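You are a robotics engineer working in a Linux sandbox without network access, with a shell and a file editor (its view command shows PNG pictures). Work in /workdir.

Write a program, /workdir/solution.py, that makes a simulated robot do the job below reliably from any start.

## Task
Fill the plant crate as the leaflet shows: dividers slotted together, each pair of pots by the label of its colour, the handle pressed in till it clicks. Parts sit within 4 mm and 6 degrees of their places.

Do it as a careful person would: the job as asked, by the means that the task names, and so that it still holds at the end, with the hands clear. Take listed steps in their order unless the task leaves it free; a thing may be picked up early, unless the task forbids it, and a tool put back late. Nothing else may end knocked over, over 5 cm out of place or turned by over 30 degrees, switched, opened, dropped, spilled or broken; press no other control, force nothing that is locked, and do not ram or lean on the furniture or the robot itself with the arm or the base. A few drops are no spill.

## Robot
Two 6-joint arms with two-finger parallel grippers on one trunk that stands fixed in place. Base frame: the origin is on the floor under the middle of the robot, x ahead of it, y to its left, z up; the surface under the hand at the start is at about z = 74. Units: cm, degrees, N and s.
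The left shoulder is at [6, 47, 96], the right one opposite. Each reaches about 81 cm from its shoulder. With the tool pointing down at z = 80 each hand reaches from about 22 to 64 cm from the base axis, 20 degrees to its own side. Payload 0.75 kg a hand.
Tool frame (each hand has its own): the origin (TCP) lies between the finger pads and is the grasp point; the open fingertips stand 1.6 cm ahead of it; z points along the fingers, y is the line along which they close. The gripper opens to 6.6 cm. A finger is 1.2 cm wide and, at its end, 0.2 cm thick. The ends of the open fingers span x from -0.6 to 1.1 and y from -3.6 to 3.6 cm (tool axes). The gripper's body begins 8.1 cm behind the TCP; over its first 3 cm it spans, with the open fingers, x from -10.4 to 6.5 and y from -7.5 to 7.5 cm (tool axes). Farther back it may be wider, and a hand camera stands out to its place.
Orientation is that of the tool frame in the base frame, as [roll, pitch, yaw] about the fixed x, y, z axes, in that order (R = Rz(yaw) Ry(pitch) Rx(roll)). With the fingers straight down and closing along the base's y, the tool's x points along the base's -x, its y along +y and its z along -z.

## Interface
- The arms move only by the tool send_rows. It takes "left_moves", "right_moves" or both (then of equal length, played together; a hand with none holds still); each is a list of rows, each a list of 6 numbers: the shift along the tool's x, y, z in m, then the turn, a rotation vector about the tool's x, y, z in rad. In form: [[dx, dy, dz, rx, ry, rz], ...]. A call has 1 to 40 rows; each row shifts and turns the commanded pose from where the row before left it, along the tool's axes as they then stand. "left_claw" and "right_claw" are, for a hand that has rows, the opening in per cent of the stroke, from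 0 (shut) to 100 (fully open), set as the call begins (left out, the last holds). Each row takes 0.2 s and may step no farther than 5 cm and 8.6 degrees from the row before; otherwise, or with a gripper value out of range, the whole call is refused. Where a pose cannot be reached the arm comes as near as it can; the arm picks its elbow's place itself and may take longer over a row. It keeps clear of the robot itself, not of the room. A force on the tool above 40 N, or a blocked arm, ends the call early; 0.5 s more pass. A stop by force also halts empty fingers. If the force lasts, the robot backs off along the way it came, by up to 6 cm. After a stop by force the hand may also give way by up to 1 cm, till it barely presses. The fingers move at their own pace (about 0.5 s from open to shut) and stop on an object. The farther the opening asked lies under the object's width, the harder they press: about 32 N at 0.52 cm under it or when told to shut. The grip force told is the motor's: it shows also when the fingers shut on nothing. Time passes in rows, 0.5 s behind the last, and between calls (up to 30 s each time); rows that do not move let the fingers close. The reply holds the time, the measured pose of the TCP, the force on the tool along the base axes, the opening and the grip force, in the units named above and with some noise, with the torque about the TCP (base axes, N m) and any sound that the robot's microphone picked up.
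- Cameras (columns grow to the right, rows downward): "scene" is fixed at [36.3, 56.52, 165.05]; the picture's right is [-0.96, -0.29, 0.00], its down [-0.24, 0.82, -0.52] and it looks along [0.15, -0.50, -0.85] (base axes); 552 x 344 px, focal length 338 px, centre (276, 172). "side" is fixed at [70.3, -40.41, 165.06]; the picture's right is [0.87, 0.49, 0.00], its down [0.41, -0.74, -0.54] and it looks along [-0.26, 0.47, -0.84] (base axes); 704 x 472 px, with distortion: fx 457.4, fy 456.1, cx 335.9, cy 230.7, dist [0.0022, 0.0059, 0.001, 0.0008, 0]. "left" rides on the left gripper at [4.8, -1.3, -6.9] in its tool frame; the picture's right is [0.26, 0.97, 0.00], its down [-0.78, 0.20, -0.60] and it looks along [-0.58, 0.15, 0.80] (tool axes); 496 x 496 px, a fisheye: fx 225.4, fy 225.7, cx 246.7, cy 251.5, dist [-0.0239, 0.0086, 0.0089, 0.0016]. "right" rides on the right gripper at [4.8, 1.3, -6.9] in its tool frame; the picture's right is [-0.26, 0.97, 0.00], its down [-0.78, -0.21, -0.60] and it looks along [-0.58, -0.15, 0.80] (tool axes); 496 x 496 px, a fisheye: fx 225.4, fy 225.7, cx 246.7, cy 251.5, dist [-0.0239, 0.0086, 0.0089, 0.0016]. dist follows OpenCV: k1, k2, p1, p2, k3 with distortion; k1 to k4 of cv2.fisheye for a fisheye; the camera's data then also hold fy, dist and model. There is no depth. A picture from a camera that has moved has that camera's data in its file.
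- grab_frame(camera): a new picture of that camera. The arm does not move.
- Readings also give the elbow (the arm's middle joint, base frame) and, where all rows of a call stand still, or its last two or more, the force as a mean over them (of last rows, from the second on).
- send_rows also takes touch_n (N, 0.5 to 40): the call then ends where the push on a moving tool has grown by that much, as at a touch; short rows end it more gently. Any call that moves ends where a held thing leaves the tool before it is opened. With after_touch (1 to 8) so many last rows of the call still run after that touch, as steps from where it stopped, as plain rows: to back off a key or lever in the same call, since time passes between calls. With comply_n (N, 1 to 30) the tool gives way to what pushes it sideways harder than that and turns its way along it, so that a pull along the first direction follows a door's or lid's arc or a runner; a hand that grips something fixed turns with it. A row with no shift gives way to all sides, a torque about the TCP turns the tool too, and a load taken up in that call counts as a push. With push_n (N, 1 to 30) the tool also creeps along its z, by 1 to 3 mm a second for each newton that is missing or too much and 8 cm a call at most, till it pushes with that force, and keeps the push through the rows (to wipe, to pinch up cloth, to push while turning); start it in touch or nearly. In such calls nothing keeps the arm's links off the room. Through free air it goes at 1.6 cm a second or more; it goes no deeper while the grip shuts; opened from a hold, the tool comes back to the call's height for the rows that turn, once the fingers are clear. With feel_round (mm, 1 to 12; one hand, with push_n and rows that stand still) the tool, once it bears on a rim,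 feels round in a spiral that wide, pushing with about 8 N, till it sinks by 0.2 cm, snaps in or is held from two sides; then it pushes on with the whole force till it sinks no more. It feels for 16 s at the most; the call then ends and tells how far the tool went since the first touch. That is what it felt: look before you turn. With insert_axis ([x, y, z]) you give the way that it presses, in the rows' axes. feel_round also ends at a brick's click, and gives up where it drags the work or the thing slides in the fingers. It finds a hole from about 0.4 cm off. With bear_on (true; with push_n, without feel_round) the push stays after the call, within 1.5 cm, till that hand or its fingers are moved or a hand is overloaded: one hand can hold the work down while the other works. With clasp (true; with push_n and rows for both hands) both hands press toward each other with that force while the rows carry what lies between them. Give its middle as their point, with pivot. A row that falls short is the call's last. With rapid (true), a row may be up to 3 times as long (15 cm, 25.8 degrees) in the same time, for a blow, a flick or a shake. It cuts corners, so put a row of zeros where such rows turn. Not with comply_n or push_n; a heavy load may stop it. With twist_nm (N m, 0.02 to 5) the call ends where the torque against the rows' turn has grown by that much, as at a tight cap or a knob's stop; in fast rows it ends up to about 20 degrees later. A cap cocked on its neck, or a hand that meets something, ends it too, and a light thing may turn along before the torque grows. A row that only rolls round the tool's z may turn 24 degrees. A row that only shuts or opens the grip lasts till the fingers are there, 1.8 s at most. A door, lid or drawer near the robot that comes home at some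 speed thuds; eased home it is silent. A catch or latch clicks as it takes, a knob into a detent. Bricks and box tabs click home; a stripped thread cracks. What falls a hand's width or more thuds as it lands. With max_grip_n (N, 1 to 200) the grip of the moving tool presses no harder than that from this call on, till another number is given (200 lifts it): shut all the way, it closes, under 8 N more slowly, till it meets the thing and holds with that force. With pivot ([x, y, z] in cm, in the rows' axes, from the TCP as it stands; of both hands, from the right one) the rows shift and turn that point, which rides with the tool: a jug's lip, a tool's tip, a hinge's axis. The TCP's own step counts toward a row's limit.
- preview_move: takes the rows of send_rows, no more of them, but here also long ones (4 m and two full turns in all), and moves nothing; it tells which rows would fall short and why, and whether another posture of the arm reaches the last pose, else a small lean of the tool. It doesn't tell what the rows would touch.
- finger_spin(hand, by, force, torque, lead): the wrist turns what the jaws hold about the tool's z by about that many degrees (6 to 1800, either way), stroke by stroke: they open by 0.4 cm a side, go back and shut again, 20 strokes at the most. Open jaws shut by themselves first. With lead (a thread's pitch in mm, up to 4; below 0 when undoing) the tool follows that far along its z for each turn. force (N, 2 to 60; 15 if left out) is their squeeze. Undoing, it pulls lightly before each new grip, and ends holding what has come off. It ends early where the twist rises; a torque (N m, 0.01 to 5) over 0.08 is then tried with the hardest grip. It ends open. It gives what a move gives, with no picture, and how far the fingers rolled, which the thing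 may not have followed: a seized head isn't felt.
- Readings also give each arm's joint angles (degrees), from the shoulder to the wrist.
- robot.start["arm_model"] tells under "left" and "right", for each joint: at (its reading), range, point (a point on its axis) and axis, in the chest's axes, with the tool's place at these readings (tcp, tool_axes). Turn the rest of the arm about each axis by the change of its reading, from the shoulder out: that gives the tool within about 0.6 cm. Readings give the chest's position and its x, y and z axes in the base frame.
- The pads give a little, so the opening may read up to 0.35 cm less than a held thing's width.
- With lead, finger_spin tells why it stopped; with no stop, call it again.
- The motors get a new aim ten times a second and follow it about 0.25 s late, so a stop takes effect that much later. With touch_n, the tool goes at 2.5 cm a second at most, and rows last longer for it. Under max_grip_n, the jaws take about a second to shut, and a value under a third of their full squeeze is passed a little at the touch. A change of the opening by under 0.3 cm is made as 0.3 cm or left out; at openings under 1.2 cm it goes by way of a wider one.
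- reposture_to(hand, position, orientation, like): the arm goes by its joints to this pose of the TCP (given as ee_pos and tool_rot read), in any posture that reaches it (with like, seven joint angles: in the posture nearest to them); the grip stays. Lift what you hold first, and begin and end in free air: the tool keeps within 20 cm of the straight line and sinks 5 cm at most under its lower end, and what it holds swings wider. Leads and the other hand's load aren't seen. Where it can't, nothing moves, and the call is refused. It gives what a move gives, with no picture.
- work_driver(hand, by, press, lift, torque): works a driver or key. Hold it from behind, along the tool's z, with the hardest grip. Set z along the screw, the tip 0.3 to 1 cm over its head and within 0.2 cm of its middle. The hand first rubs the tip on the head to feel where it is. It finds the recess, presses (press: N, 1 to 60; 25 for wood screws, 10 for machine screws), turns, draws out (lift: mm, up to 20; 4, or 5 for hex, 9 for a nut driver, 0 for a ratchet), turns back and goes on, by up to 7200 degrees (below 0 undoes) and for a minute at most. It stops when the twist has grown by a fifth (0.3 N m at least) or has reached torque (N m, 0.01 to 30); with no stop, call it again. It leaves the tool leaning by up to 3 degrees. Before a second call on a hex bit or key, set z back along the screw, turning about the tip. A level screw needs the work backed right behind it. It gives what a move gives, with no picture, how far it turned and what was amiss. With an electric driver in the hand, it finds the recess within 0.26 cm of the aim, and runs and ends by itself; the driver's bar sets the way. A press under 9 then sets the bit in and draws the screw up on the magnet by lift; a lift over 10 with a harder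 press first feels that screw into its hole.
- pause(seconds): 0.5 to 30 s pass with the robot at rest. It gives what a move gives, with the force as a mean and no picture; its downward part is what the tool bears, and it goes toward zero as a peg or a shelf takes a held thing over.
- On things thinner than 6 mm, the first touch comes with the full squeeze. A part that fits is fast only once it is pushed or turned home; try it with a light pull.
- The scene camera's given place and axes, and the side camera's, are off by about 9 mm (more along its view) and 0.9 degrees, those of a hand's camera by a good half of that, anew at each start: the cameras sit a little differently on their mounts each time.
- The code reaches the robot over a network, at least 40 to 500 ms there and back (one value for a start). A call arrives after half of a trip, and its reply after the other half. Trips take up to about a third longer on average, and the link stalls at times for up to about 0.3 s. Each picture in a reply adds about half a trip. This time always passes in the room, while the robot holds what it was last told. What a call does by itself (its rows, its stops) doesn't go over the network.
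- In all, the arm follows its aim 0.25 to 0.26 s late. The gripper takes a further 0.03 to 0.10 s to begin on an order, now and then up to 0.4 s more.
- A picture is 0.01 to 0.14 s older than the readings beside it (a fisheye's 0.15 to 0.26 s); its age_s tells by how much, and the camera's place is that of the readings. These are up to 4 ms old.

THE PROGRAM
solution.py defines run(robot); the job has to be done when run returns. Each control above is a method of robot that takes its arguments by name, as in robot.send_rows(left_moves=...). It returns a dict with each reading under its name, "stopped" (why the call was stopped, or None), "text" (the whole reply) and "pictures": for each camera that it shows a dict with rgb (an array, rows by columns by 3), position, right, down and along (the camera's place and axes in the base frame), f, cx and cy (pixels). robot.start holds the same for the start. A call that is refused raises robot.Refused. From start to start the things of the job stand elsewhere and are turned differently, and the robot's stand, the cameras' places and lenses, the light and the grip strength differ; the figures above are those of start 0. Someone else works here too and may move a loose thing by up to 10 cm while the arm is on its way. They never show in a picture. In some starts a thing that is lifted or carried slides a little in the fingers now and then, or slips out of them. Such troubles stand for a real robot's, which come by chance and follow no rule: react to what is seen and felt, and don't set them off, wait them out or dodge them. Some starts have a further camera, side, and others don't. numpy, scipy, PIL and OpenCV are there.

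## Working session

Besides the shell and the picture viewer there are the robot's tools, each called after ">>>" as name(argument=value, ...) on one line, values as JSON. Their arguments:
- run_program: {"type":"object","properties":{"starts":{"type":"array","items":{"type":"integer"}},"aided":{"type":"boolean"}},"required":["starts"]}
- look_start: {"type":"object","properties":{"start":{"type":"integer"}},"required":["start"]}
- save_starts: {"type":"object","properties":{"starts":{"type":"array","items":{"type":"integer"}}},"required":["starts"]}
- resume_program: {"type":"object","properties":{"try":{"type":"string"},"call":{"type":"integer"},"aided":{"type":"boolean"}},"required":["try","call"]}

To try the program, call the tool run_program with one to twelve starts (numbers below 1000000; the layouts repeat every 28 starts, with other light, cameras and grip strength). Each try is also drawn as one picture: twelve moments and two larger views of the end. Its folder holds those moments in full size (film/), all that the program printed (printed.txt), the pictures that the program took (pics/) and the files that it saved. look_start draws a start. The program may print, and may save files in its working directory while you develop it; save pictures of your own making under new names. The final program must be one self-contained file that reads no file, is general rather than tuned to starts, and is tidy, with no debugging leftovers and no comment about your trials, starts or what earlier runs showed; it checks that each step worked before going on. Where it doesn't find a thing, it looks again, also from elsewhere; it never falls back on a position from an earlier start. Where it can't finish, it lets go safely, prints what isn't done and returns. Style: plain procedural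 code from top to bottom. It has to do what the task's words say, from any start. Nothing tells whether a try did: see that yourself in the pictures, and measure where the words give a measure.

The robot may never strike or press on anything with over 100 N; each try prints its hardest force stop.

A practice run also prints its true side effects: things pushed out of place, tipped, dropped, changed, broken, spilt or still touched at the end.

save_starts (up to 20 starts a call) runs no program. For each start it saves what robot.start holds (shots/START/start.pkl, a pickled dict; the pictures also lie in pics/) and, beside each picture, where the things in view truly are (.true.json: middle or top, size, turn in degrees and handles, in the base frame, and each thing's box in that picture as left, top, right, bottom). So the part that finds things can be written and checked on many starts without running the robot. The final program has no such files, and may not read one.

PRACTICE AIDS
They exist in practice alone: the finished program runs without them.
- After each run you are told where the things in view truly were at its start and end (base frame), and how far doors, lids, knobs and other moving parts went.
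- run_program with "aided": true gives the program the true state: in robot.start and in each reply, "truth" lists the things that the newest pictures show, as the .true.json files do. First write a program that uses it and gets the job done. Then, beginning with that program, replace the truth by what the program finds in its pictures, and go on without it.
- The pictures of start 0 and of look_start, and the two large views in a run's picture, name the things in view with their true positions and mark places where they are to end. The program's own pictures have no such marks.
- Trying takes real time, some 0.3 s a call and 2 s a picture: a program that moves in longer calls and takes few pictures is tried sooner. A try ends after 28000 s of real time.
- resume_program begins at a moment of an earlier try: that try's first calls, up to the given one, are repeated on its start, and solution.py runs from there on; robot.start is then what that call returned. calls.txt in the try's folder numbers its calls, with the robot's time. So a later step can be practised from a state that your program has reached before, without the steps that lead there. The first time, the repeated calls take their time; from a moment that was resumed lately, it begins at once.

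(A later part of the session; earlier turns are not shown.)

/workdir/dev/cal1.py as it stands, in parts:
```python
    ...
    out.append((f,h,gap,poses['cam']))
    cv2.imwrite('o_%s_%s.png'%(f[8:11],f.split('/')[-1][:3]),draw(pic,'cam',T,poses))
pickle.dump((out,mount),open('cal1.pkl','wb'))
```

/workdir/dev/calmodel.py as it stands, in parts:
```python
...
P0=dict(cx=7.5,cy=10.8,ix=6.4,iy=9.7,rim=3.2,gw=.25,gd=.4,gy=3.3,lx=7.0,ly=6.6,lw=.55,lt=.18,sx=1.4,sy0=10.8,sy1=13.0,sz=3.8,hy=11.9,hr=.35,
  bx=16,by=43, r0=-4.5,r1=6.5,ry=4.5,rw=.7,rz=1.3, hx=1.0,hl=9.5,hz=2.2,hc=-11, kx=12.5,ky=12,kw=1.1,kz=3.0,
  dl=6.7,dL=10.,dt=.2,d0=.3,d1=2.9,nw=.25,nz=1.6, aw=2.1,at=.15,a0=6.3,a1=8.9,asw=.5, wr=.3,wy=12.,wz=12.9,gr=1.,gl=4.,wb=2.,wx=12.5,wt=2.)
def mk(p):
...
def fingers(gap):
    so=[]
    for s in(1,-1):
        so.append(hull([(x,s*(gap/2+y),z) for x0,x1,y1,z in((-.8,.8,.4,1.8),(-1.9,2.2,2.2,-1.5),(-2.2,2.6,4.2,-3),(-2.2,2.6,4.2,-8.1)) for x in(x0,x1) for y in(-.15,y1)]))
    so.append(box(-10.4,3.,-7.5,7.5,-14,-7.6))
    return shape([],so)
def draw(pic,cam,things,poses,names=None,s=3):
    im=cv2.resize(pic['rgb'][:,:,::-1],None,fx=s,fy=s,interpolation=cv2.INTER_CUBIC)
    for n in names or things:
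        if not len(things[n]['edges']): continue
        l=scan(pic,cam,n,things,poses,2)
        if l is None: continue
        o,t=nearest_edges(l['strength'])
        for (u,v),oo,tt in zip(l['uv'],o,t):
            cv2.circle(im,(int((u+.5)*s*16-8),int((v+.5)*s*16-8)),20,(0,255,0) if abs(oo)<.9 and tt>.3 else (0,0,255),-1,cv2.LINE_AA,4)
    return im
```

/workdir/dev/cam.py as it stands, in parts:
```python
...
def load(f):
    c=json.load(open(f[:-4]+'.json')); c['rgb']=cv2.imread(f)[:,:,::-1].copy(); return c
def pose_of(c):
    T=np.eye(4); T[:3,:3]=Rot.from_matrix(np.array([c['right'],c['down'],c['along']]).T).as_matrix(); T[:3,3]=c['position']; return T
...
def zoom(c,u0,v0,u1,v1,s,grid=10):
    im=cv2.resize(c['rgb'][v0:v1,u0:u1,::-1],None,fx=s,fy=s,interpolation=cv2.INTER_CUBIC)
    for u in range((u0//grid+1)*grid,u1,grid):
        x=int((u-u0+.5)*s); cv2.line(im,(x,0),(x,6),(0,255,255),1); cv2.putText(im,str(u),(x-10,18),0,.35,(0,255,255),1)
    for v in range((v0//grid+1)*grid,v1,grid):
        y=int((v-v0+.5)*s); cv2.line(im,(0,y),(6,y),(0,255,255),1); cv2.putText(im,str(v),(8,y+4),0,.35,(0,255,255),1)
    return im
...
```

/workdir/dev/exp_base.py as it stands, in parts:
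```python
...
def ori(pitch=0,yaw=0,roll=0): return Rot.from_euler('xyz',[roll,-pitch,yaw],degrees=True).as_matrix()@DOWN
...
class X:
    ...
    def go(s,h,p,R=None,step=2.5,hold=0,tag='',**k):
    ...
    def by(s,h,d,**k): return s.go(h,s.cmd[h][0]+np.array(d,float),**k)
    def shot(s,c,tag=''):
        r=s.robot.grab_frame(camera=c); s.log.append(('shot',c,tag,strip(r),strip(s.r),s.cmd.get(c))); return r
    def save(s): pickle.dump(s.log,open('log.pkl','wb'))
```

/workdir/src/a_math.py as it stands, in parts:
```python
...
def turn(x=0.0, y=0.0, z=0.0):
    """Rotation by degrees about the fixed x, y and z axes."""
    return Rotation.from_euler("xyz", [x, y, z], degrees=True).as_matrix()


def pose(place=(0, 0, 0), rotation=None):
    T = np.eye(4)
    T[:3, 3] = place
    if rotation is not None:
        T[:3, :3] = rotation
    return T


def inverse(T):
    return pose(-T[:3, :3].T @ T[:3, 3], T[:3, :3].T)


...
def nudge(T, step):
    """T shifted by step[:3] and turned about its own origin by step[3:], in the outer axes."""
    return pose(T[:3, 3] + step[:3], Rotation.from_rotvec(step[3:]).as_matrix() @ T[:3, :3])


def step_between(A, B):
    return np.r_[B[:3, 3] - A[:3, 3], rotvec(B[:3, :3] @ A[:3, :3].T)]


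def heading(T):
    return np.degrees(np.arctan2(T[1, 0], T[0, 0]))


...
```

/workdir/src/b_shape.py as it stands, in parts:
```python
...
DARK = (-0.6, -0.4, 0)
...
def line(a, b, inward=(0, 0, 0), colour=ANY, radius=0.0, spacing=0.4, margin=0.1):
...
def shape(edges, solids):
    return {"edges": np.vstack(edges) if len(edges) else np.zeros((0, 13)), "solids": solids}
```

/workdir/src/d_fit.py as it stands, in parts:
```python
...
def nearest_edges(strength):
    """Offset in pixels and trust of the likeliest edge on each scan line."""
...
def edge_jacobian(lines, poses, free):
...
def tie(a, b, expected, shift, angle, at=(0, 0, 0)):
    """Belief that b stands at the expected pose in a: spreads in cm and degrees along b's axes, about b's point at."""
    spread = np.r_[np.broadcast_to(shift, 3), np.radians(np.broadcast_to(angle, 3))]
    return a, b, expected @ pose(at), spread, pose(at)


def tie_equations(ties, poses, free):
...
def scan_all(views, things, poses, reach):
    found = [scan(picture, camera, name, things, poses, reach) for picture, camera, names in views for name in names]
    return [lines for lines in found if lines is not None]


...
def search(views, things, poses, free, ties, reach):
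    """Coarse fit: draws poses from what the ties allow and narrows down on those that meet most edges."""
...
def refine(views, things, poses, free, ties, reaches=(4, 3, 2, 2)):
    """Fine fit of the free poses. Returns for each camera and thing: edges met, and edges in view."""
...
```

View /workdir/dev/m1.png

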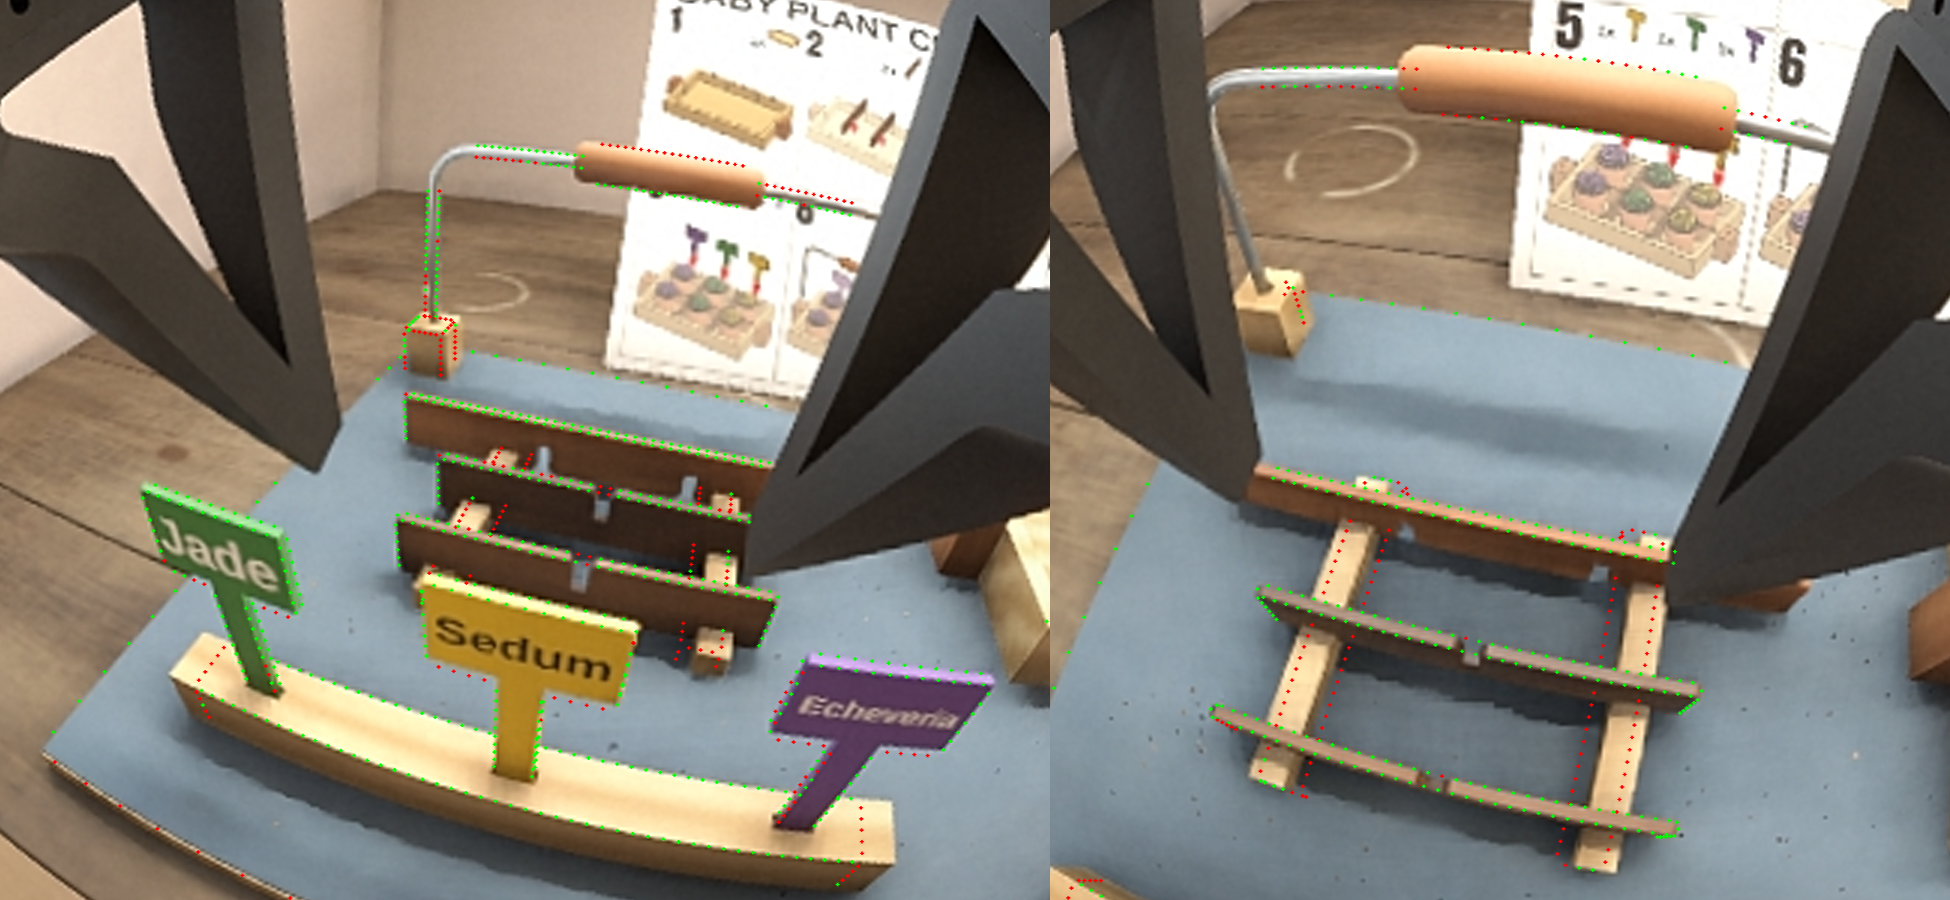

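```bash
cd /workdir/dev; cat > cal2.py <<'E'
from calmodel import *
import cam as C, pickle
np.set_printoptions(precision=3,suppress=True,linewidth=200)
out,mount=pickle.load(open('cal1.pkl','rb'))
P=dict(P0); P.update(ry=5.,rw=.5,hl=10.2,kw=1.2,ky=11.9,wy=11.9,a0=6.5,asw=.45,wz=12.8,r0=-4.3,r1=6.3)
keys=[k for k in P if k not in('bx','by','d0','d1','dl','dL','nw','nz','a1','aw')]
B=pose((42.5,9.8,75.2))
cams=[o[3] for o in out]; pics=[C.load(o[0]) for o in out]; crate=pose((47,9.8,75.2))
for it,reach in enumerate((6,6,5,4,3,3,2,2,2)):
    T=mk(P); dT=[]
    for k in keys:
        Q=dict(P);Q[k]+=1e-5; U=mk(Q)
        dT.append({n:(U[n]['edges']-T[n]['edges'])/1e-5 if U[n]['edges'].shape==T[n]['edges'].shape else T[n]['edges']*0 for n in T})
    nk=len(keys); H=np.eye(nk+6)*4; g=np.zeros(nk+6); stat={}
    for i,(f,h,gap,_) in enumerate(out):
        T['hand']=fingers(gap); poses={n:B for n in T}; poses.update(crate=crate,base=np.eye(4),cam=cams[i],hand=cams[i]@inverse(mount[h]))
        ties=[tie('base','cam',cams[i],.3,1.),tie('cam','hand',inverse(mount[h]),.001,.01)]
        V=[(pics[i],'cam',['crate','board','div','lab','han'])]
        r=refine(V,T,poses,['cam','hand'],ties,(3,2)); cams[i]=poses['cam']
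        for k,v in r.items(): stat[k[1]]=stat.get(k[1],0)+np.array(v)
        Js=[];os=[];ws=[]
        for l in scan_all(V,T,poses,reach):
            o,t=nearest_edges(l['strength']); n=l['name']; rad=T[n]['edges'][l['index'],12]
            Jp=np.array([(l['rate']*d[n][l['index'],:3]).sum(1)-np.linalg.norm(l['rate'],axis=1)*d[n][l['index'],12]*np.sign(rad) for d in dT]).T
            Js.append(np.c_[edge_jacobian(l,poses,['cam','crate']),Jp]); os.append(o); ws.append(t/(1+(o/(reach/3))**2)**2)
        J=np.vstack(Js);o=np.concatenate(os);w=np.concatenate(ws)
        A=J.T@(w[:,None]*J); b=J.T@(w*o); Ai=np.linalg.inv(A[:6,:6]+np.eye(6)*10)
        H+=A[6:,6:]-A[6:,:6]@Ai@A[:6,6:]; g+=b[6:]-A[6:,:6]@Ai@b[:6]
    H[2:5,2:5]+=np.eye(3)*1e9
    s=np.linalg.solve(H,g); crate=nudge(crate,s[:6])
    for k,v in zip(keys,s[6:]): P[k]+=v
    print(it,{k:v.tolist() for k,v in stat.items()})
print({k:round(float(v),3) for k,v in P.items()},crate[:3,3],heading(crate))
pickle.dump((P,cams),open('cal2.pkl','wb'))
T=mk(P)
for i,(f,h,gap,_) in enumerate(out):
    T['hand']=fingers(gap); poses={n:B for n in T}; poses.update(crate=crate,base=np.eye(4),cam=cams[i],hand=cams[i]@inverse(mount[h]))
    cv2.imwrite('o_%s_%s.png'%(f[8:11],f.split('/')[-1][:3]),draw(pics[i],'cam',T,poses))
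a=cv2.imread('o_004_007.png')[::-1,::-1][800:1350,:1200]
b=cv2.imread('o_004_037.png')[::-1,::-1][120:670,250:1250]
cv2.imwrite('m1.png',np.hstack([a,b]))
E
python3 cal2.py
```

```text
0 {'crate': [6354, 6782], 'board': [5228, 8387], 'div': [7014, 7364], 'han': [1527, 2766], 'lab': [2723, 3188]}
1 {'crate': [6385, 6782], 'board': [5821, 8408], 'div': [7015, 7370], 'han': [1631, 2760], 'lab': [2827, 3202]}
2 {'crate': [6385, 6777], 'board': [6230, 8361], 'div': [6971, 7368], 'han': [1804, 2763], 'lab': [2850, 3204]}
3 {'crate': [6383, 6778], 'board': [6657, 8366], 'div': [6971, 7367], 'han': [1892, 2757], 'lab': [2850, 3203]}
4 {'crate': [6388, 6780], 'board': [6664, 8362], 'div': [6980, 7365], 'han': [1957, 2809], 'lab': [2840, 3197]}
5 {'crate': [6381, 6781], 'board': [6658, 8362], 'div': [6997, 7362], 'han': [2006, 2813], 'lab': [2834, 3196]}
6 {'crate': [6383, 6781], 'board': [6666, 8361], 'div': [7008, 7364], 'han': [2006, 2812], 'lab': [2831, 3196]}
7 {'crate': [6384, 6782], 'board': [6692, 8362], 'div': [7009, 7365], 'han': [2011, 2813], 'lab': [2833, 3196]}
8 {'crate': [6386, 6782], 'board': [6690, 8360], 'div': [7013, 7365], 'han': [1974, 2763], 'lab': [2837, 3197]}
{'cx': 7.53, 'cy': 10.841, 'ix': 6.413, 'iy': 9.723, 'rim': 3.26, 'gw': 0.266, 'gd': 0.403, 'gy': 3.31, 'lx': 6.978, 'ly': 6.619, 'lw': 0.541, 'lt': 0.187, 'sx': 1.393, 'sy0': 10.847, 'sy1': 13.033, 'sz': 3.852, 'hy': 11.937, 'hr': 0.356, 'bx': 16.0, 'by': 43.0, 'r0': -4.488, 'r1': 6.473, 'ry': 5.012, 'rw': 0.5, 'rz': 1.3, 'hx': 1.002, 'hl': 10.482, 'hz': 2.207, 'hc': -10.999, 'kx': 13.015, 'ky': 11.894, 'kw': 1.192, 'kz': 3.067, 'dl': 6.7, 'dL': 10.0, 'dt': 0.191, 'd0': 0.3, 'd1': 2.9, 'nw': 0.25, 'nz': 1.6, 'aw': 2.1, 'at': 0.143, 'a0': 6.542, 'a1': 8.9, 'asw': 0.492, 'wr': 0.288, 'wy': 11.894, 'wz':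 12.995, 'gr': 0.993, 'gl': 4.0, 'wb': 2.0, 'wx': 12.93, 'wt': -1.59} [47.009  9.79  75.2  ] -0.017989473295637066
```

View /workdir/dev/m1.png

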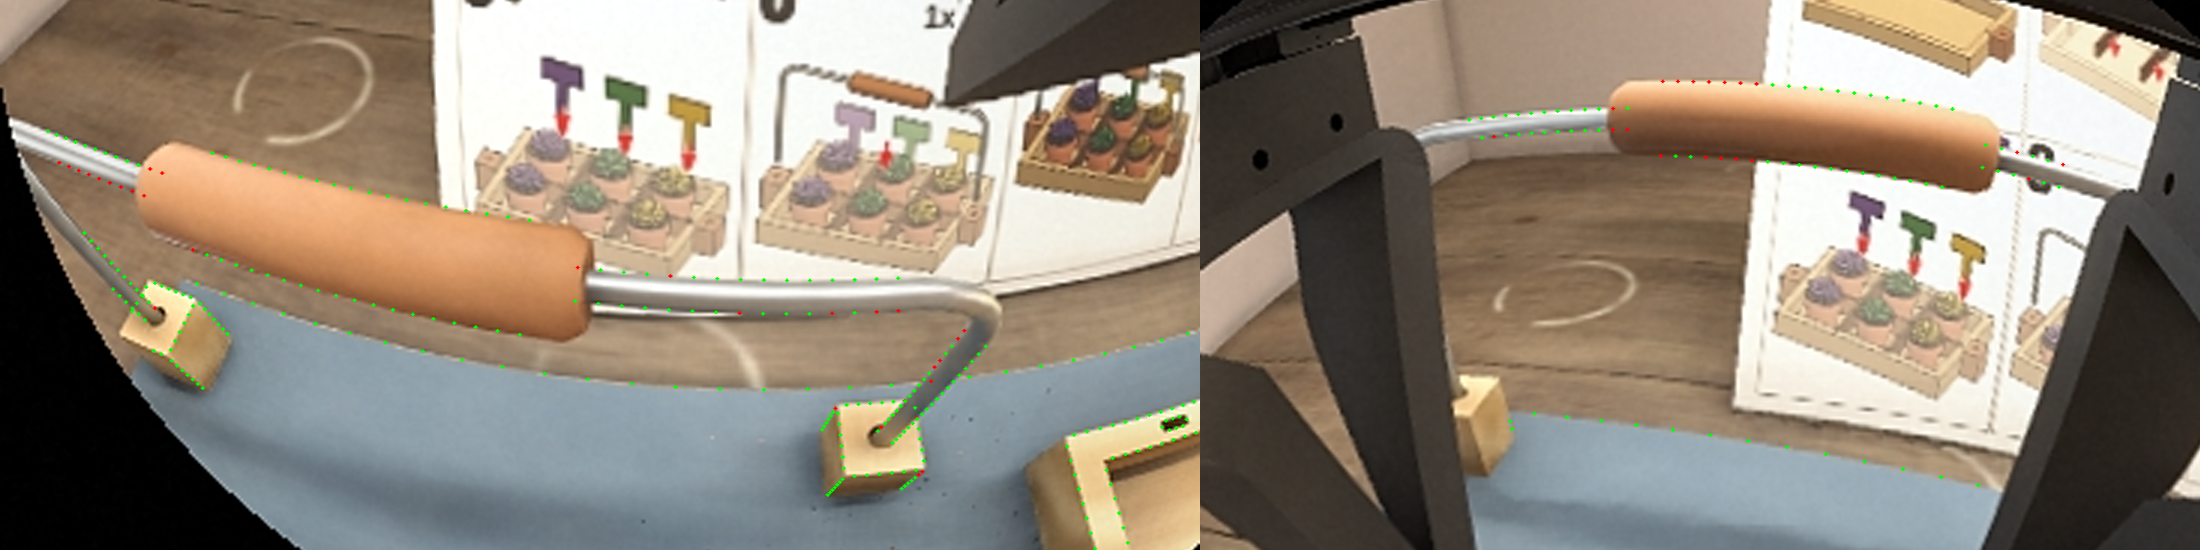

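```bash
cd /workdir/dev; python3 - <<'E'
from cam import *
c=load('../runs/007_start12/pics/041_left.png'); c['rgb']=(255*(c['rgb']/255.)**.55).astype(np.uint8)
a=zoom(c,130,180,370,430,3,20)
c=load('../runs/004_start12/pics/011_left.png'); c['rgb']=(255*(c['rgb']/255.)**.55).astype(np.uint8)
b=zoom(c,40,180,440,430,3,20)
cv2.imwrite('m1.png',np.hstack([a,b]))
E
```

```text
(no output)
```

View /workdir/dev/m1.png

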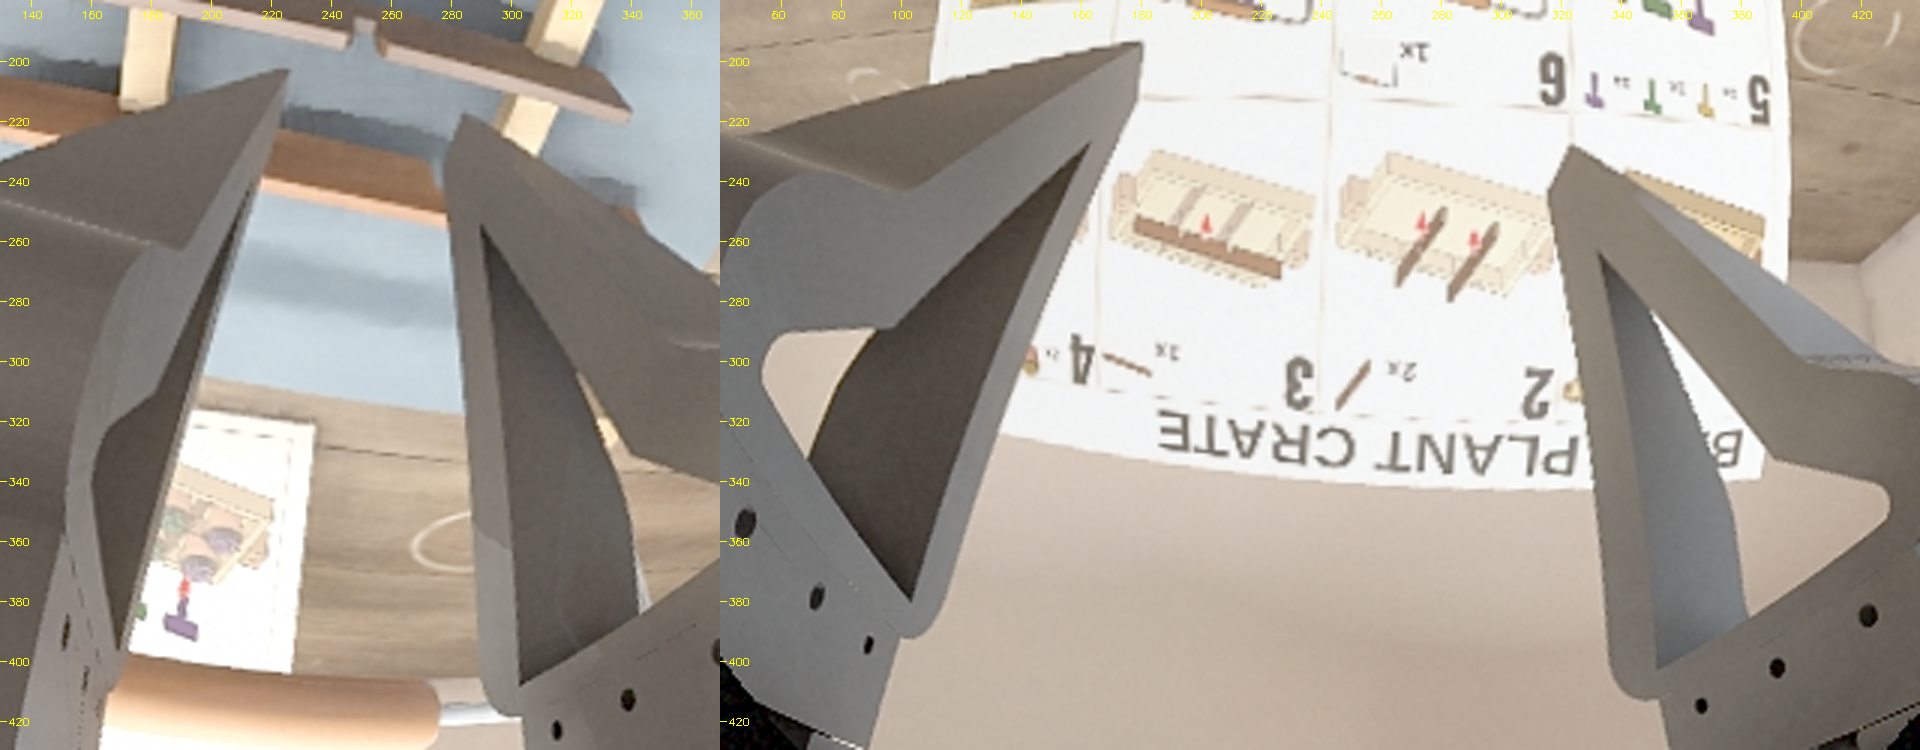

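```bash
cd /workdir/dev; cat > cal3.py <<'E'
from calmodel import *
import cam as C, pickle
np.set_printoptions(precision=3,suppress=True,linewidth=200)
out,mount=pickle.load(open('cal1.pkl','rb'))
pic=C.load('../runs/004_start12/pics/011_left.png')
def ray(pic,u,v):
    p=cv2.fisheye.undistortPoints(np.array([[[u,v]]],float),np.array([[pic['f'],0,pic['cx']],[0,pic['fy'],pic['cy']],[0,0,1]]),np.array(pic['dist']))[0,0]
    return np.r_[p,1]
M=mount['left']
for y,pts in((-3.3,[(180.2,193.5),(179.5,211.8),(112.8,379.5),(102,243.5),(163.5,226.5),(103,379.5)]),(3.3,[(323.5,228.2),(315.8,243.2),(336,399.5),(400,300),(332.8,262.8),(351.5,402)])):
    for u,v in pts:
        d=M[:3,:3]@ray(pic,u,v); print(M[:3,3]+d*(y-M[1,3])/d[1])
ms=[]
for s in range(28):
    st=pickle.load(open(f'../shots/{s}/start.pkl','rb'))
    ms.append([step_between(mount[h],inverse(pose(st[h+'_ee_pos'],turn(*st[h+'_tool_rot'])))@C.pose_of(st['pictures'][h])) for h in('left','right')])
print(np.mean(ms,0),np.std(ms,0))
print([ (st['pictures'][h]['f'],st['pictures'][h]['cx'],st['pictures'][h]['cy']) for h in('left','right')], st['pictures']['left']['dist'])
E
python3 cal3.py
```

```text
[ 0.309 -3.3    2.607]
[-0.883 -3.3    2.999]
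[-1.357 -3.3   -5.388]
[ 2.177 -3.3   -4.094]
[-0.066 -3.3    0.182]
[-0.648 -3.3   -5.653]
[0.88 3.3  1.36]
[0.025 3.3   1.376]
[-1.419  3.3   -5.256]
[ 2.183  3.3   -4.06 ]
[ 0.493  3.3   -0.607]
[-0.692  3.3   -5.597]
[[ 0.039  0.002  0.046 -0.     0.     0.   ]
 [ 0.021 -0.027  0.032 -0.001  0.     0.   ]] [[0.081 0.029 0.11  0.001 0.001 0.001]
 [0.026 0.029 0.021 0.001 0.001 0.001]]
[(225.4, 246.7, 251.5), (225.4, 246.7, 251.5)] [-0.024  0.009  0.009  0.002]
```

```bash
cd /workdir/dev; cat > cal4.py <<'E'
from calmodel import *
import cam as C, pickle
np.set_printoptions(precision=3,suppress=True,linewidth=200)
L=pickle.load(open('../runs/007_start12/log.pkl','rb'))
mount={}
for h in('left','right'):
    Ms=[inverse(pose(e[4][h+'_ee_pos'],turn(*e[4][h+'_tool_rot'])))@C.pose_of(e[3]['pictures'][h]) for e in L if e[0]=='shot' and e[1]==h]
    mount[h]=pose(np.mean([m[:3,3] for m in Ms],0),Rotation.from_matrix([m[:3,:3] for m in Ms]).mean().as_matrix()); print(mount[h])
gaps=[e[4]['left_finger_gap'] for e in L if e[0]=='shot' and e[1]=='left']; print(gaps)
F=dict(xa=.6,xb=-.5,zt=1.8,xf=-1.2,xn=1.55,t0=.2,t1=1.6,xo=1.55,ty=0.)
def fing(F,gap):
    e=[];so=[];globals().update(F)
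    for s in(1,-1):
        y=s*(gap/2+ty)
        e.append(line((xa,y,zt),(xb,y,zt),(0,0,-1),DARK,spacing=.15,margin=.15))
        e.append(line((xb,y,zt),(xf,y,-4),(1,0,0),DARK,spacing=.3,margin=.2))
        e.append(line((xa,y+s*t0,zt),(xo,y+s*t1,-2),(0,-s,0),DARK,spacing=.25,margin=.2))
    return shape(e,[])
groups=[]
for s in range(28):
    st=pickle.load(open(f'../shots/{s}/start.pkl','rb'))
    for h in('left','right'): groups.append((h,[(st['pictures'][h],6.6)]))
groups.append(('left',[(C.load(f'../runs/007_start12/pics/{n}_left.png'),g) for n,g in(('039',gaps[13]),('041',gaps[14]),('044',gaps[15]),('046',gaps[16]),('013',6.59))]))
cams=[mount[h] for h,_ in groups]
keys=['xa','xb','zt','xf','t0','t1','xo']
for it,reach in enumerate((8,6,5,4,3,3,2,2,2)):
    H=np.eye(len(keys))*2;g=np.zeros(len(keys));tot=np.zeros(2)
    for i,(h,ps) in enumerate(groups):
        things={f'f{j}':fing(F,gp) for j,(p,gp) in enumerate(ps)}; poses={n:np.eye(4) for n in things}; poses['cam']=cams[i]
        V=[(p,'cam',[f'f{j}']) for j,(p,gp) in enumerate(ps)]; ties=[tie('f0','cam',mount[h],.3,.35)]
        if it in(0,2): search(V,things,poses,['cam'],ties,20)
        r=refine(V,things,poses,['cam'],ties,(3,2)); cams[i]=poses['cam']; tot+=np.sum(list(r.values()),0)
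        A,b=tie_equations(ties,poses,['cam']); A=np.pad(A,(0,len(keys))); b=np.pad(b,(0,len(keys)))
        for l in scan_all(V,things,poses,reach):
            o,t=nearest_edges(l['strength']); gp=ps[int(l['name'][1:])][1]
            Jp=np.array([(l['rate']*((fing({**F,k:F[k]+1e-5},gp)['edges']-things[l['name']]['edges'])/1e-5)[l['index'],:3]).sum(1) for k in keys]).T
            J=np.c_[edge_jacobian(l,poses,['cam']),Jp]; w=t/(1+(o/(reach/3))**2)**2; A+=J.T@(w[:,None]*J); b+=J.T@(w*o)
        Ai=np.linalg.inv(A[:6,:6]); H+=A[6:,6:]-A[6:,:6]@Ai@A[:6,6:]; g+=b[6:]-A[6:,:6]@Ai@b[:6]
    for k,v in zip(keys,np.linalg.solve(H,g)): F[k]+=v
    print(it,tot,{k:round(float(v),3) for k,v in F.items()})
D=np.array([step_between(mount[h],c) for (h,_),c in zip(groups,cams)]); D[:,3:]=np.degrees(D[:,3:])
print(D[:-1:2].mean(0),D[1:-1:2].mean(0),D.std(0),D[24],D[-1],sep='\n')
ims=[]
for i,j in((-1,0),(-1,2),(3,0),(8,0)):
    p,gp=groups[i][1][j]; ims.append(draw(p,'cam',{'f':fing(F,gp)},{'f':np.eye(4),'cam':cams[i]})[530:1130,300:1200])
cv2.imwrite('m1.png',np.vstack([np.hstack(ims[:2]),np.hstack(ims[2:])]))
E
python3 cal4.py
```

```text
[[ 0.257 -0.775 -0.577  4.768]
 [ 0.966  0.206  0.153 -1.264]
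 [ 0.    -0.597  0.802 -6.937]
 [ 0.     0.     0.     1.   ]]
[[-0.255 -0.775 -0.578  4.771]
 [ 0.967 -0.204 -0.153  1.294]
 [ 0.001 -0.598  0.802 -6.963]
 [ 0.     0.     0.     1.   ]]
[6.59, 6.59, 6.59, 6.59, 6.59, 6.59, 6.59, 6.59, 6.59, 6.59, 6.59, 6.59, 0.0, 1.0, 2.59, 4.59, 6.59, 6.59, 6.59, 6.59, 6.59, 6.59, 6.59, 6.59, 6.59, 6.59, 6.59]
0 [2967. 5246.] {'xa': 0.854, 'xb': -0.28, 'zt': 1.72, 'xf': -1.137, 'xn': 1.55, 't0': -0.108, 't1': 1.298, 'xo': 1.67, 'ty': 0.0}
1 [3491. 5246.] {'xa': 0.911, 'xb': -0.226, 'zt': 1.703, 'xf': -1.138, 'xn': 1.55, 't0': -0.208, 't1': 1.134, 'xo': 1.735, 'ty': 0.0}
2 [3581. 5246.] {'xa': 0.936, 'xb': -0.198, 'zt': 1.698, 'xf': -1.16, 'xn': 1.55, 't0': -0.269, 't1': 1.034, 'xo': 1.772, 'ty': 0.0}
3 [3599. 5246.] {'xa': 0.952, 'xb': -0.18, 'zt': 1.688, 'xf': -1.187, 'xn': 1.55, 't0': -0.312, 't1': 1.021, 'xo': 1.776, 'ty': 0.0}
4 [3644. 5246.] {'xa': 0.953, 'xb': -0.166, 'zt': 1.677, 'xf': -1.222, 'xn': 1.55, 't0': -0.306, 't1': 1.073, 'xo': 1.758, 'ty': 0.0}
5 [3639. 5124.] {'xa': 0.949, 'xb': -0.152, 'zt': 1.669, 'xf': -1.255, 'xn': 1.55, 't0': -0.286, 't1': 1.109, 'xo': 1.746, 'ty': 0.0}
6 [3705. 5124.] {'xa': 0.935, 'xb': -0.143, 'zt': 1.652, 'xf': -1.287, 'xn': 1.55, 't0': -0.229, 't1': 1.207, 'xo': 1.714, 'ty': 0.0}
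7 [3766. 5124.] {'xa': 0.921, 'xb': -0.14, 'zt': 1.645, 'xf': -1.308, 'xn': 1.55, 't0': -0.183, 't1': 1.262, 'xo': 1.696, 'ty': 0.0}
8 [3772. 5124.] {'xa': 0.913, 'xb': -0.14, 'zt': 1.64, 'xf': -1.319, 'xn': 1.55, 't0': -0.154, 't1': 1.296, 'xo': 1.685, 'ty': 0.0}
[-0.018  0.05  -0.033  0.056 -0.019 -0.07 ]
[ 0.02  -0.102  0.038 -0.089 -0.011  0.123]
[0.37  0.249 0.358 0.189 0.109 0.231]
[ 0.089 -0.199 -0.232  0.081  0.066 -0.035]
[ 0.076 -0.213 -0.226  0.05   0.07  -0.093]
```

View /workdir/dev/m1.png

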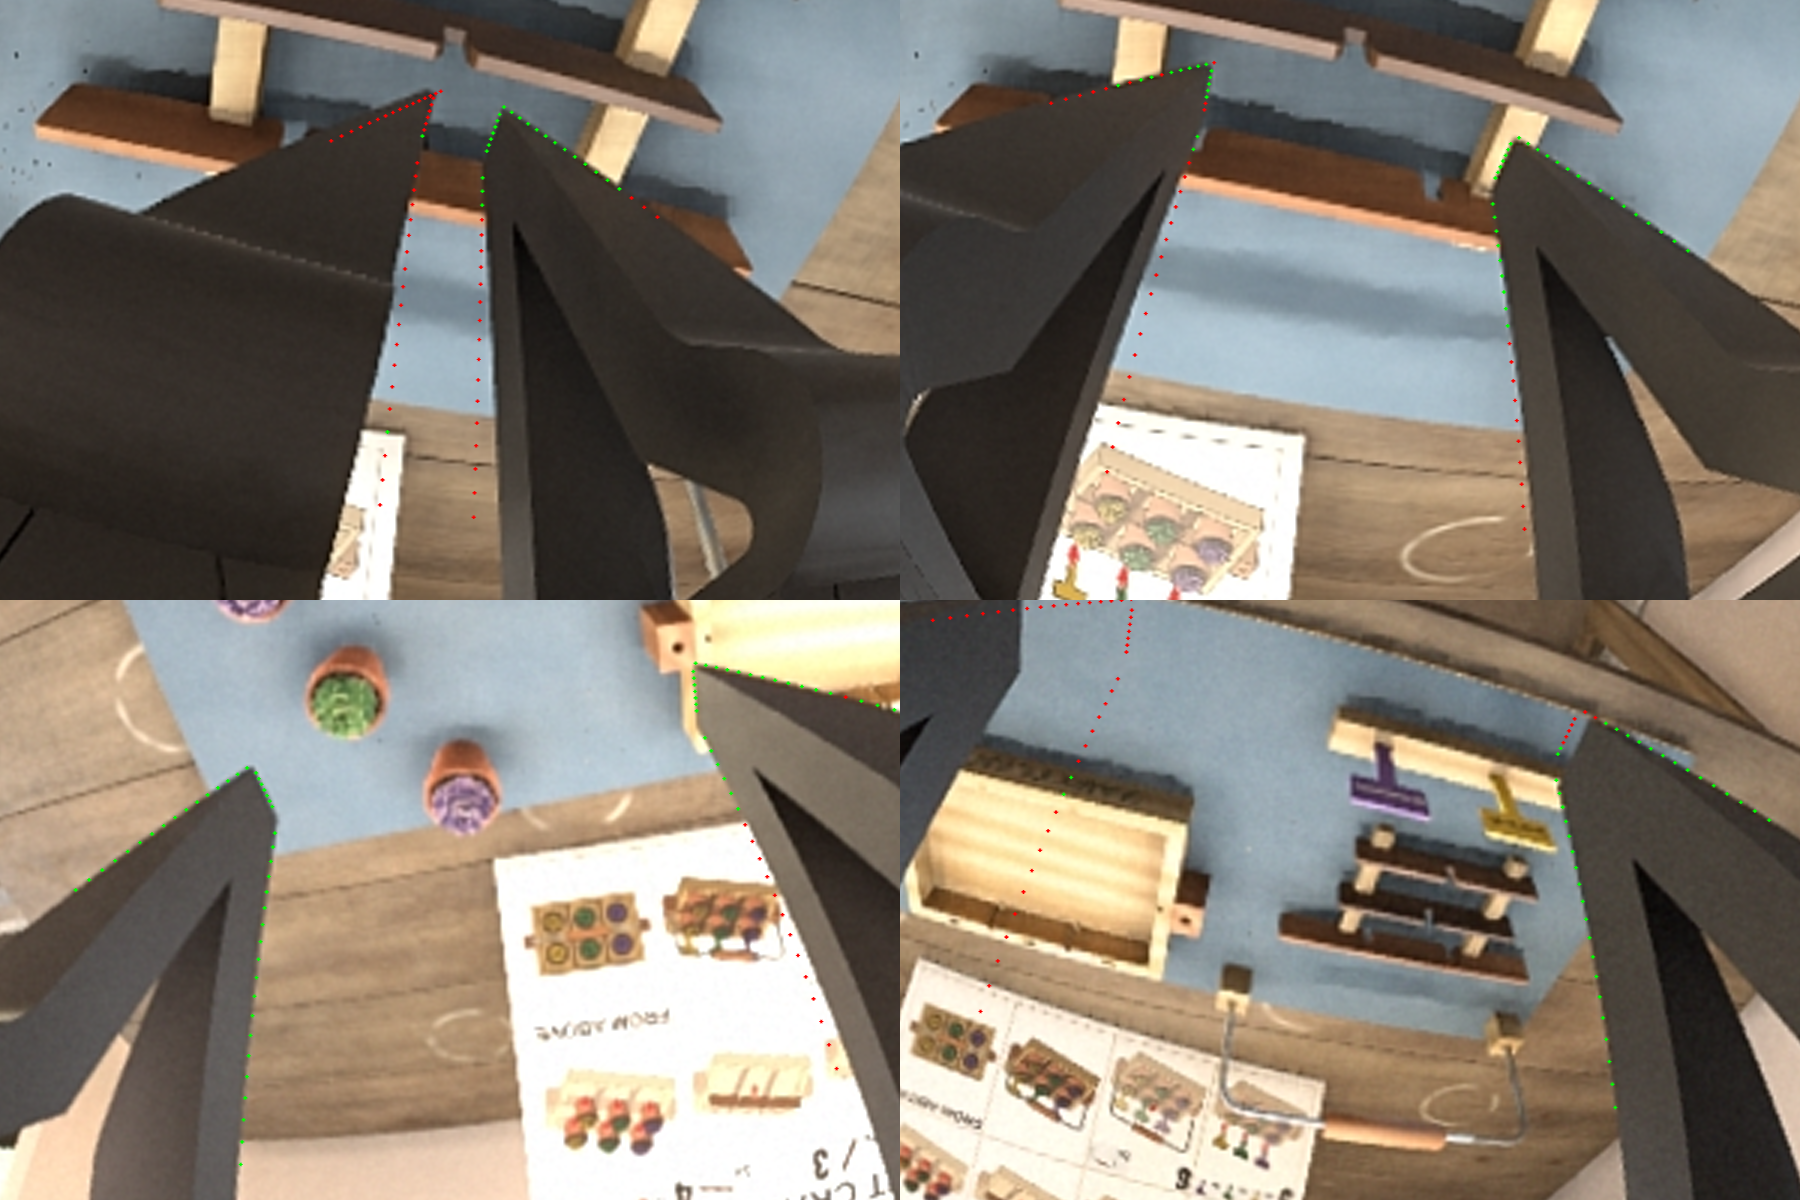

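```bash
cd /workdir; cat dev/exp_base.py > solution.py; cat >> solution.py <<'E'
def run(robot):
    x=X(robot)
    x.go('right',[36,-28,92],ori()); x.go('left',[36,25,96],ori(0,-90))
    for c in (100,75,50,30,15,0):
        for h in('left','right'):
            x.by(h,[0,0,0],hold=2,**{h+'_claw':c}); x.shot(h)
    x.save()
E
```

```text
(no output)
```

>>> run_program(starts=[4,1,8], aided=true)

```text
start 4: the program ran to its end; ended at 25 s after 26 calls; force stops 0; side effects: none; picture: runs/008_start4/film.png
truly, at the start (base frame, cm): short divider middle [49.5, 23.3, 76.8], turned -90.0 degrees; short divider middle [53.5, 23.3, 76.8], turned -90.0 degrees; long divider middle [57.5, 23.3, 76.8], turned -90.0 degrees; potted purple pup middle [66.6, -37.1, 78.3], turned 29.0 degrees; potted purple pup middle [52.2, -47.4, 78.3], turned 117.0 degrees; purple label middle [41.5, 15.8, 79.8], turned -90.0 degrees; potted green pup middle [45.2, -31.4, 78.3], turned 143.0 degrees; potted green pup middle [57.4, -39.9, 78.3], turned -84.0 degrees; green label middle [41.5, 30.8, 79.8], turned -90.0 degrees; potted yellow pup middle [43.0, -16.2, 78.3], turned -81.0 degrees; potted yellow pup middle [45.0, -44.7, 78.3], turned -83.0 degrees; yellow label middle [41.5, 23.3, 79.8], turned -90.0 degrees; crate handle middle [65.3, 23.3, 82.4], turned -90.0 degrees; blue potting board middle [52.5, -5.2, 76.1], turned -90.0 degrees; plant crate middle [57.0, -5.2, 77.1], turned -90.0 degrees
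truly, at the end (base frame, cm): short divider middle [49.5, 23.3, 76.8], turned -90.0 degrees; short divider middle [53.5, 23.3, 76.8], turned -90.0 degrees; long divider middle [57.5, 23.3, 76.8], turned -90.0 degrees; potted purple pup middle [66.6, -37.1, 78.3], turned 29.0 degrees; potted purple pup middle [52.2, -47.4, 78.3], turned 117.0 degrees; purple label middle [41.5, 15.8, 79.8], turned -90.0 degrees; potted green pup middle [45.2, -31.4, 78.3], turned 143.0 degrees; potted green pup middle [57.4, -39.9, 78.3], turned -84.0 degrees; green label middle [41.5, 30.8, 79.8], turned -90.0 degrees; potted yellow pup middle [43.0, -16.2, 78.3], turned -81.0 degrees; potted yellow pup middle [45.0, -44.7, 78.3], turned -83.0 degrees; yellow label middle [41.5, 23.3, 79.8], turned -90.0 degrees; crate handle middle [65.3, 23.3, 82.4], turned -90.0 degrees; blue potting board middle [52.5, -5.2, 76.1], turned -90.0 degrees; plant crate middle [57.0, -5.2, 77.1], turned -90.0 degrees

start 1: the program ran to its end; ended at 25 s after 26 calls; force stops 0; side effects: none; picture: runs/008_start1/film.png
truly, at the start (base frame, cm): short divider middle [39.5, 23.3, 76.8], turned -90.0 degrees; short divider middle [43.5, 23.3, 76.8], turned -90.0 degrees; long divider middle [47.5, 23.3, 76.8], turned -90.0 degrees; potted purple pup middle [53.9, -30.8, 78.3], turned 114.0 degrees; potted purple pup middle [38.1, -38.3, 78.3], turned -124.0 degrees; purple label middle [31.5, 15.8, 79.8], turned -90.0 degrees; potted green pup middle [33.8, -31.6, 78.3], turned 90.0 degrees; potted green pup middle [46.1, -35.6, 78.3], turned -158.0 degrees; green label middle [31.5, 30.8, 79.8], turned -90.0 degrees; potted yellow pup middle [27.8, -17.0, 78.3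], turned -141.0 degrees; potted yellow pup middle [27.7, -26.1, 78.3], turned -11.0 degrees; yellow label middle [31.5, 23.3, 79.8], turned -90.0 degrees; crate handle middle [55.3, 23.3, 82.4], turned -90.0 degrees; blue potting board middle [42.5, -5.2, 76.1], turned -90.0 degrees; plant crate middle [47.0, -5.2, 77.1], turned -90.0 degrees
truly, at the end (base frame, cm): short divider middle [39.5, 23.3, 76.8], turned -90.0 degrees; short divider middle [43.5, 23.3, 76.8], turned -90.0 degrees; long divider middle [47.5, 23.3, 76.8], turned -90.0 degrees; potted purple pup middle [53.9, -30.8, 78.3], turned 114.0 degrees; potted purple pup middle [38.1, -38.3, 78.3], turned -124.0 degrees; purple label middle [31.5, 15.8, 79.8], turned -90.0 degrees; potted green pup middle [33.8, -31.6, 78.3], turned 90.0 degrees; potted green pup middle [46.1, -35.6, 78.3], turned -158.0 degrees; green label middle [31.5, 30.8, 79.8], turned -90.0 degrees; potted yellow pup middle [27.8, -17.0, 78.3], turned -141.0 degrees; potted yellow pup middle [27.7, -26.1, 78.3], turned -11.0 degrees; yellow label middle [31.5, 23.3, 79.8], turned -90.0 degrees; crate handle middle [55.3, 23.3, 82.4], turned -90.0 degrees; plant crate middle [47.0, -5.2, 77.1], turned -90.0 degrees; blue potting board middle [42.5, -5.2, 76.1], turned -90.0 degrees; crate leaflet middle [73.9, -9.9, 87.3], turned -93.0 degrees

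start 8: the program ran to its end; ended at 25 s after 26 calls; force stops 0; side effects: none; picture: runs/008_start8/film.png
truly, at the start (base frame, cm): short divider middle [44.5, 33.3, 76.8], turned -90.0 degrees; short divider middle [48.5, 33.3, 76.8], turned -90.0 degrees; long divider middle [52.5, 33.3, 76.8], turned -90.0 degrees; potted purple pup middle [54.8, -24.1, 78.3], turned -84.0 degrees; potted purple pup middle [31.7, -15.7, 78.3], turned -135.0 degrees; purple label middle [36.5, 25.8, 79.8], turned -90.0 degrees; potted green pup middle [37.7, -34.1, 78.3], turned 28.0 degrees; potted green pup middle [51.5, -32.2, 78.3], turned -90.0 degrees; green label middle [36.5, 40.8, 79.8], turned -90.0 degrees; potted yellow pup middle [39.6, -7.7, 78.3], turned 63.0 degrees; potted yellow pup middle [43.7, -25.2, 78.3], turned -52.0 degrees; yellow label middle [36.5, 33.3, 79.8], turned -90.0 degrees; crate handle middle [60.3, 33.3, 82.4], turned -90.0 degrees; plant crate middle [52.0, 4.8, 77.1], turned -90.0 degrees; blue potting board middle [47.5, 4.8, 76.1], turned -90.0 degrees
truly, at the end (base frame, cm): short divider middle [44.5, 33.3, 76.8], turned -90.0 degrees; short divider middle [48.5, 33.3, 76.8], turned -90.0 degrees; long divider middle [52.5, 33.3, 76.8], turned -90.0 degrees; potted purple pup middle [54.8, -24.1, 78.3], turned -84.0 degrees; potted purple pup middle [31.7, -15.7, 78.3], turned -135.0 degrees; purple label middle [36.5, 25.8, 79.8], turned -90.0 degrees; potted green pup middle [37.7, -34.1, 78.3], turned 28.0 degrees; potted green pup middle [51.5, -32.2, 78.3], turned -90.0 degrees; green label middle [36.5, 40.8, 79.8], turned -90.0 degrees; potted yellow pup middle [39.6, -7.7, 78.3],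 turned 63.0 degrees; potted yellow pup middle [43.7, -25.2, 78.3], turned -52.0 degrees; yellow label middle [36.5, 33.3, 79.8], turned -90.0 degrees; crate handle middle [60.3, 33.3, 82.4], turned -90.0 degrees; blue potting board middle [47.5, 4.8, 76.1], turned -90.0 degrees; plant crate middle [52.0, 4.8, 77.1], turned -90.0 degrees
```

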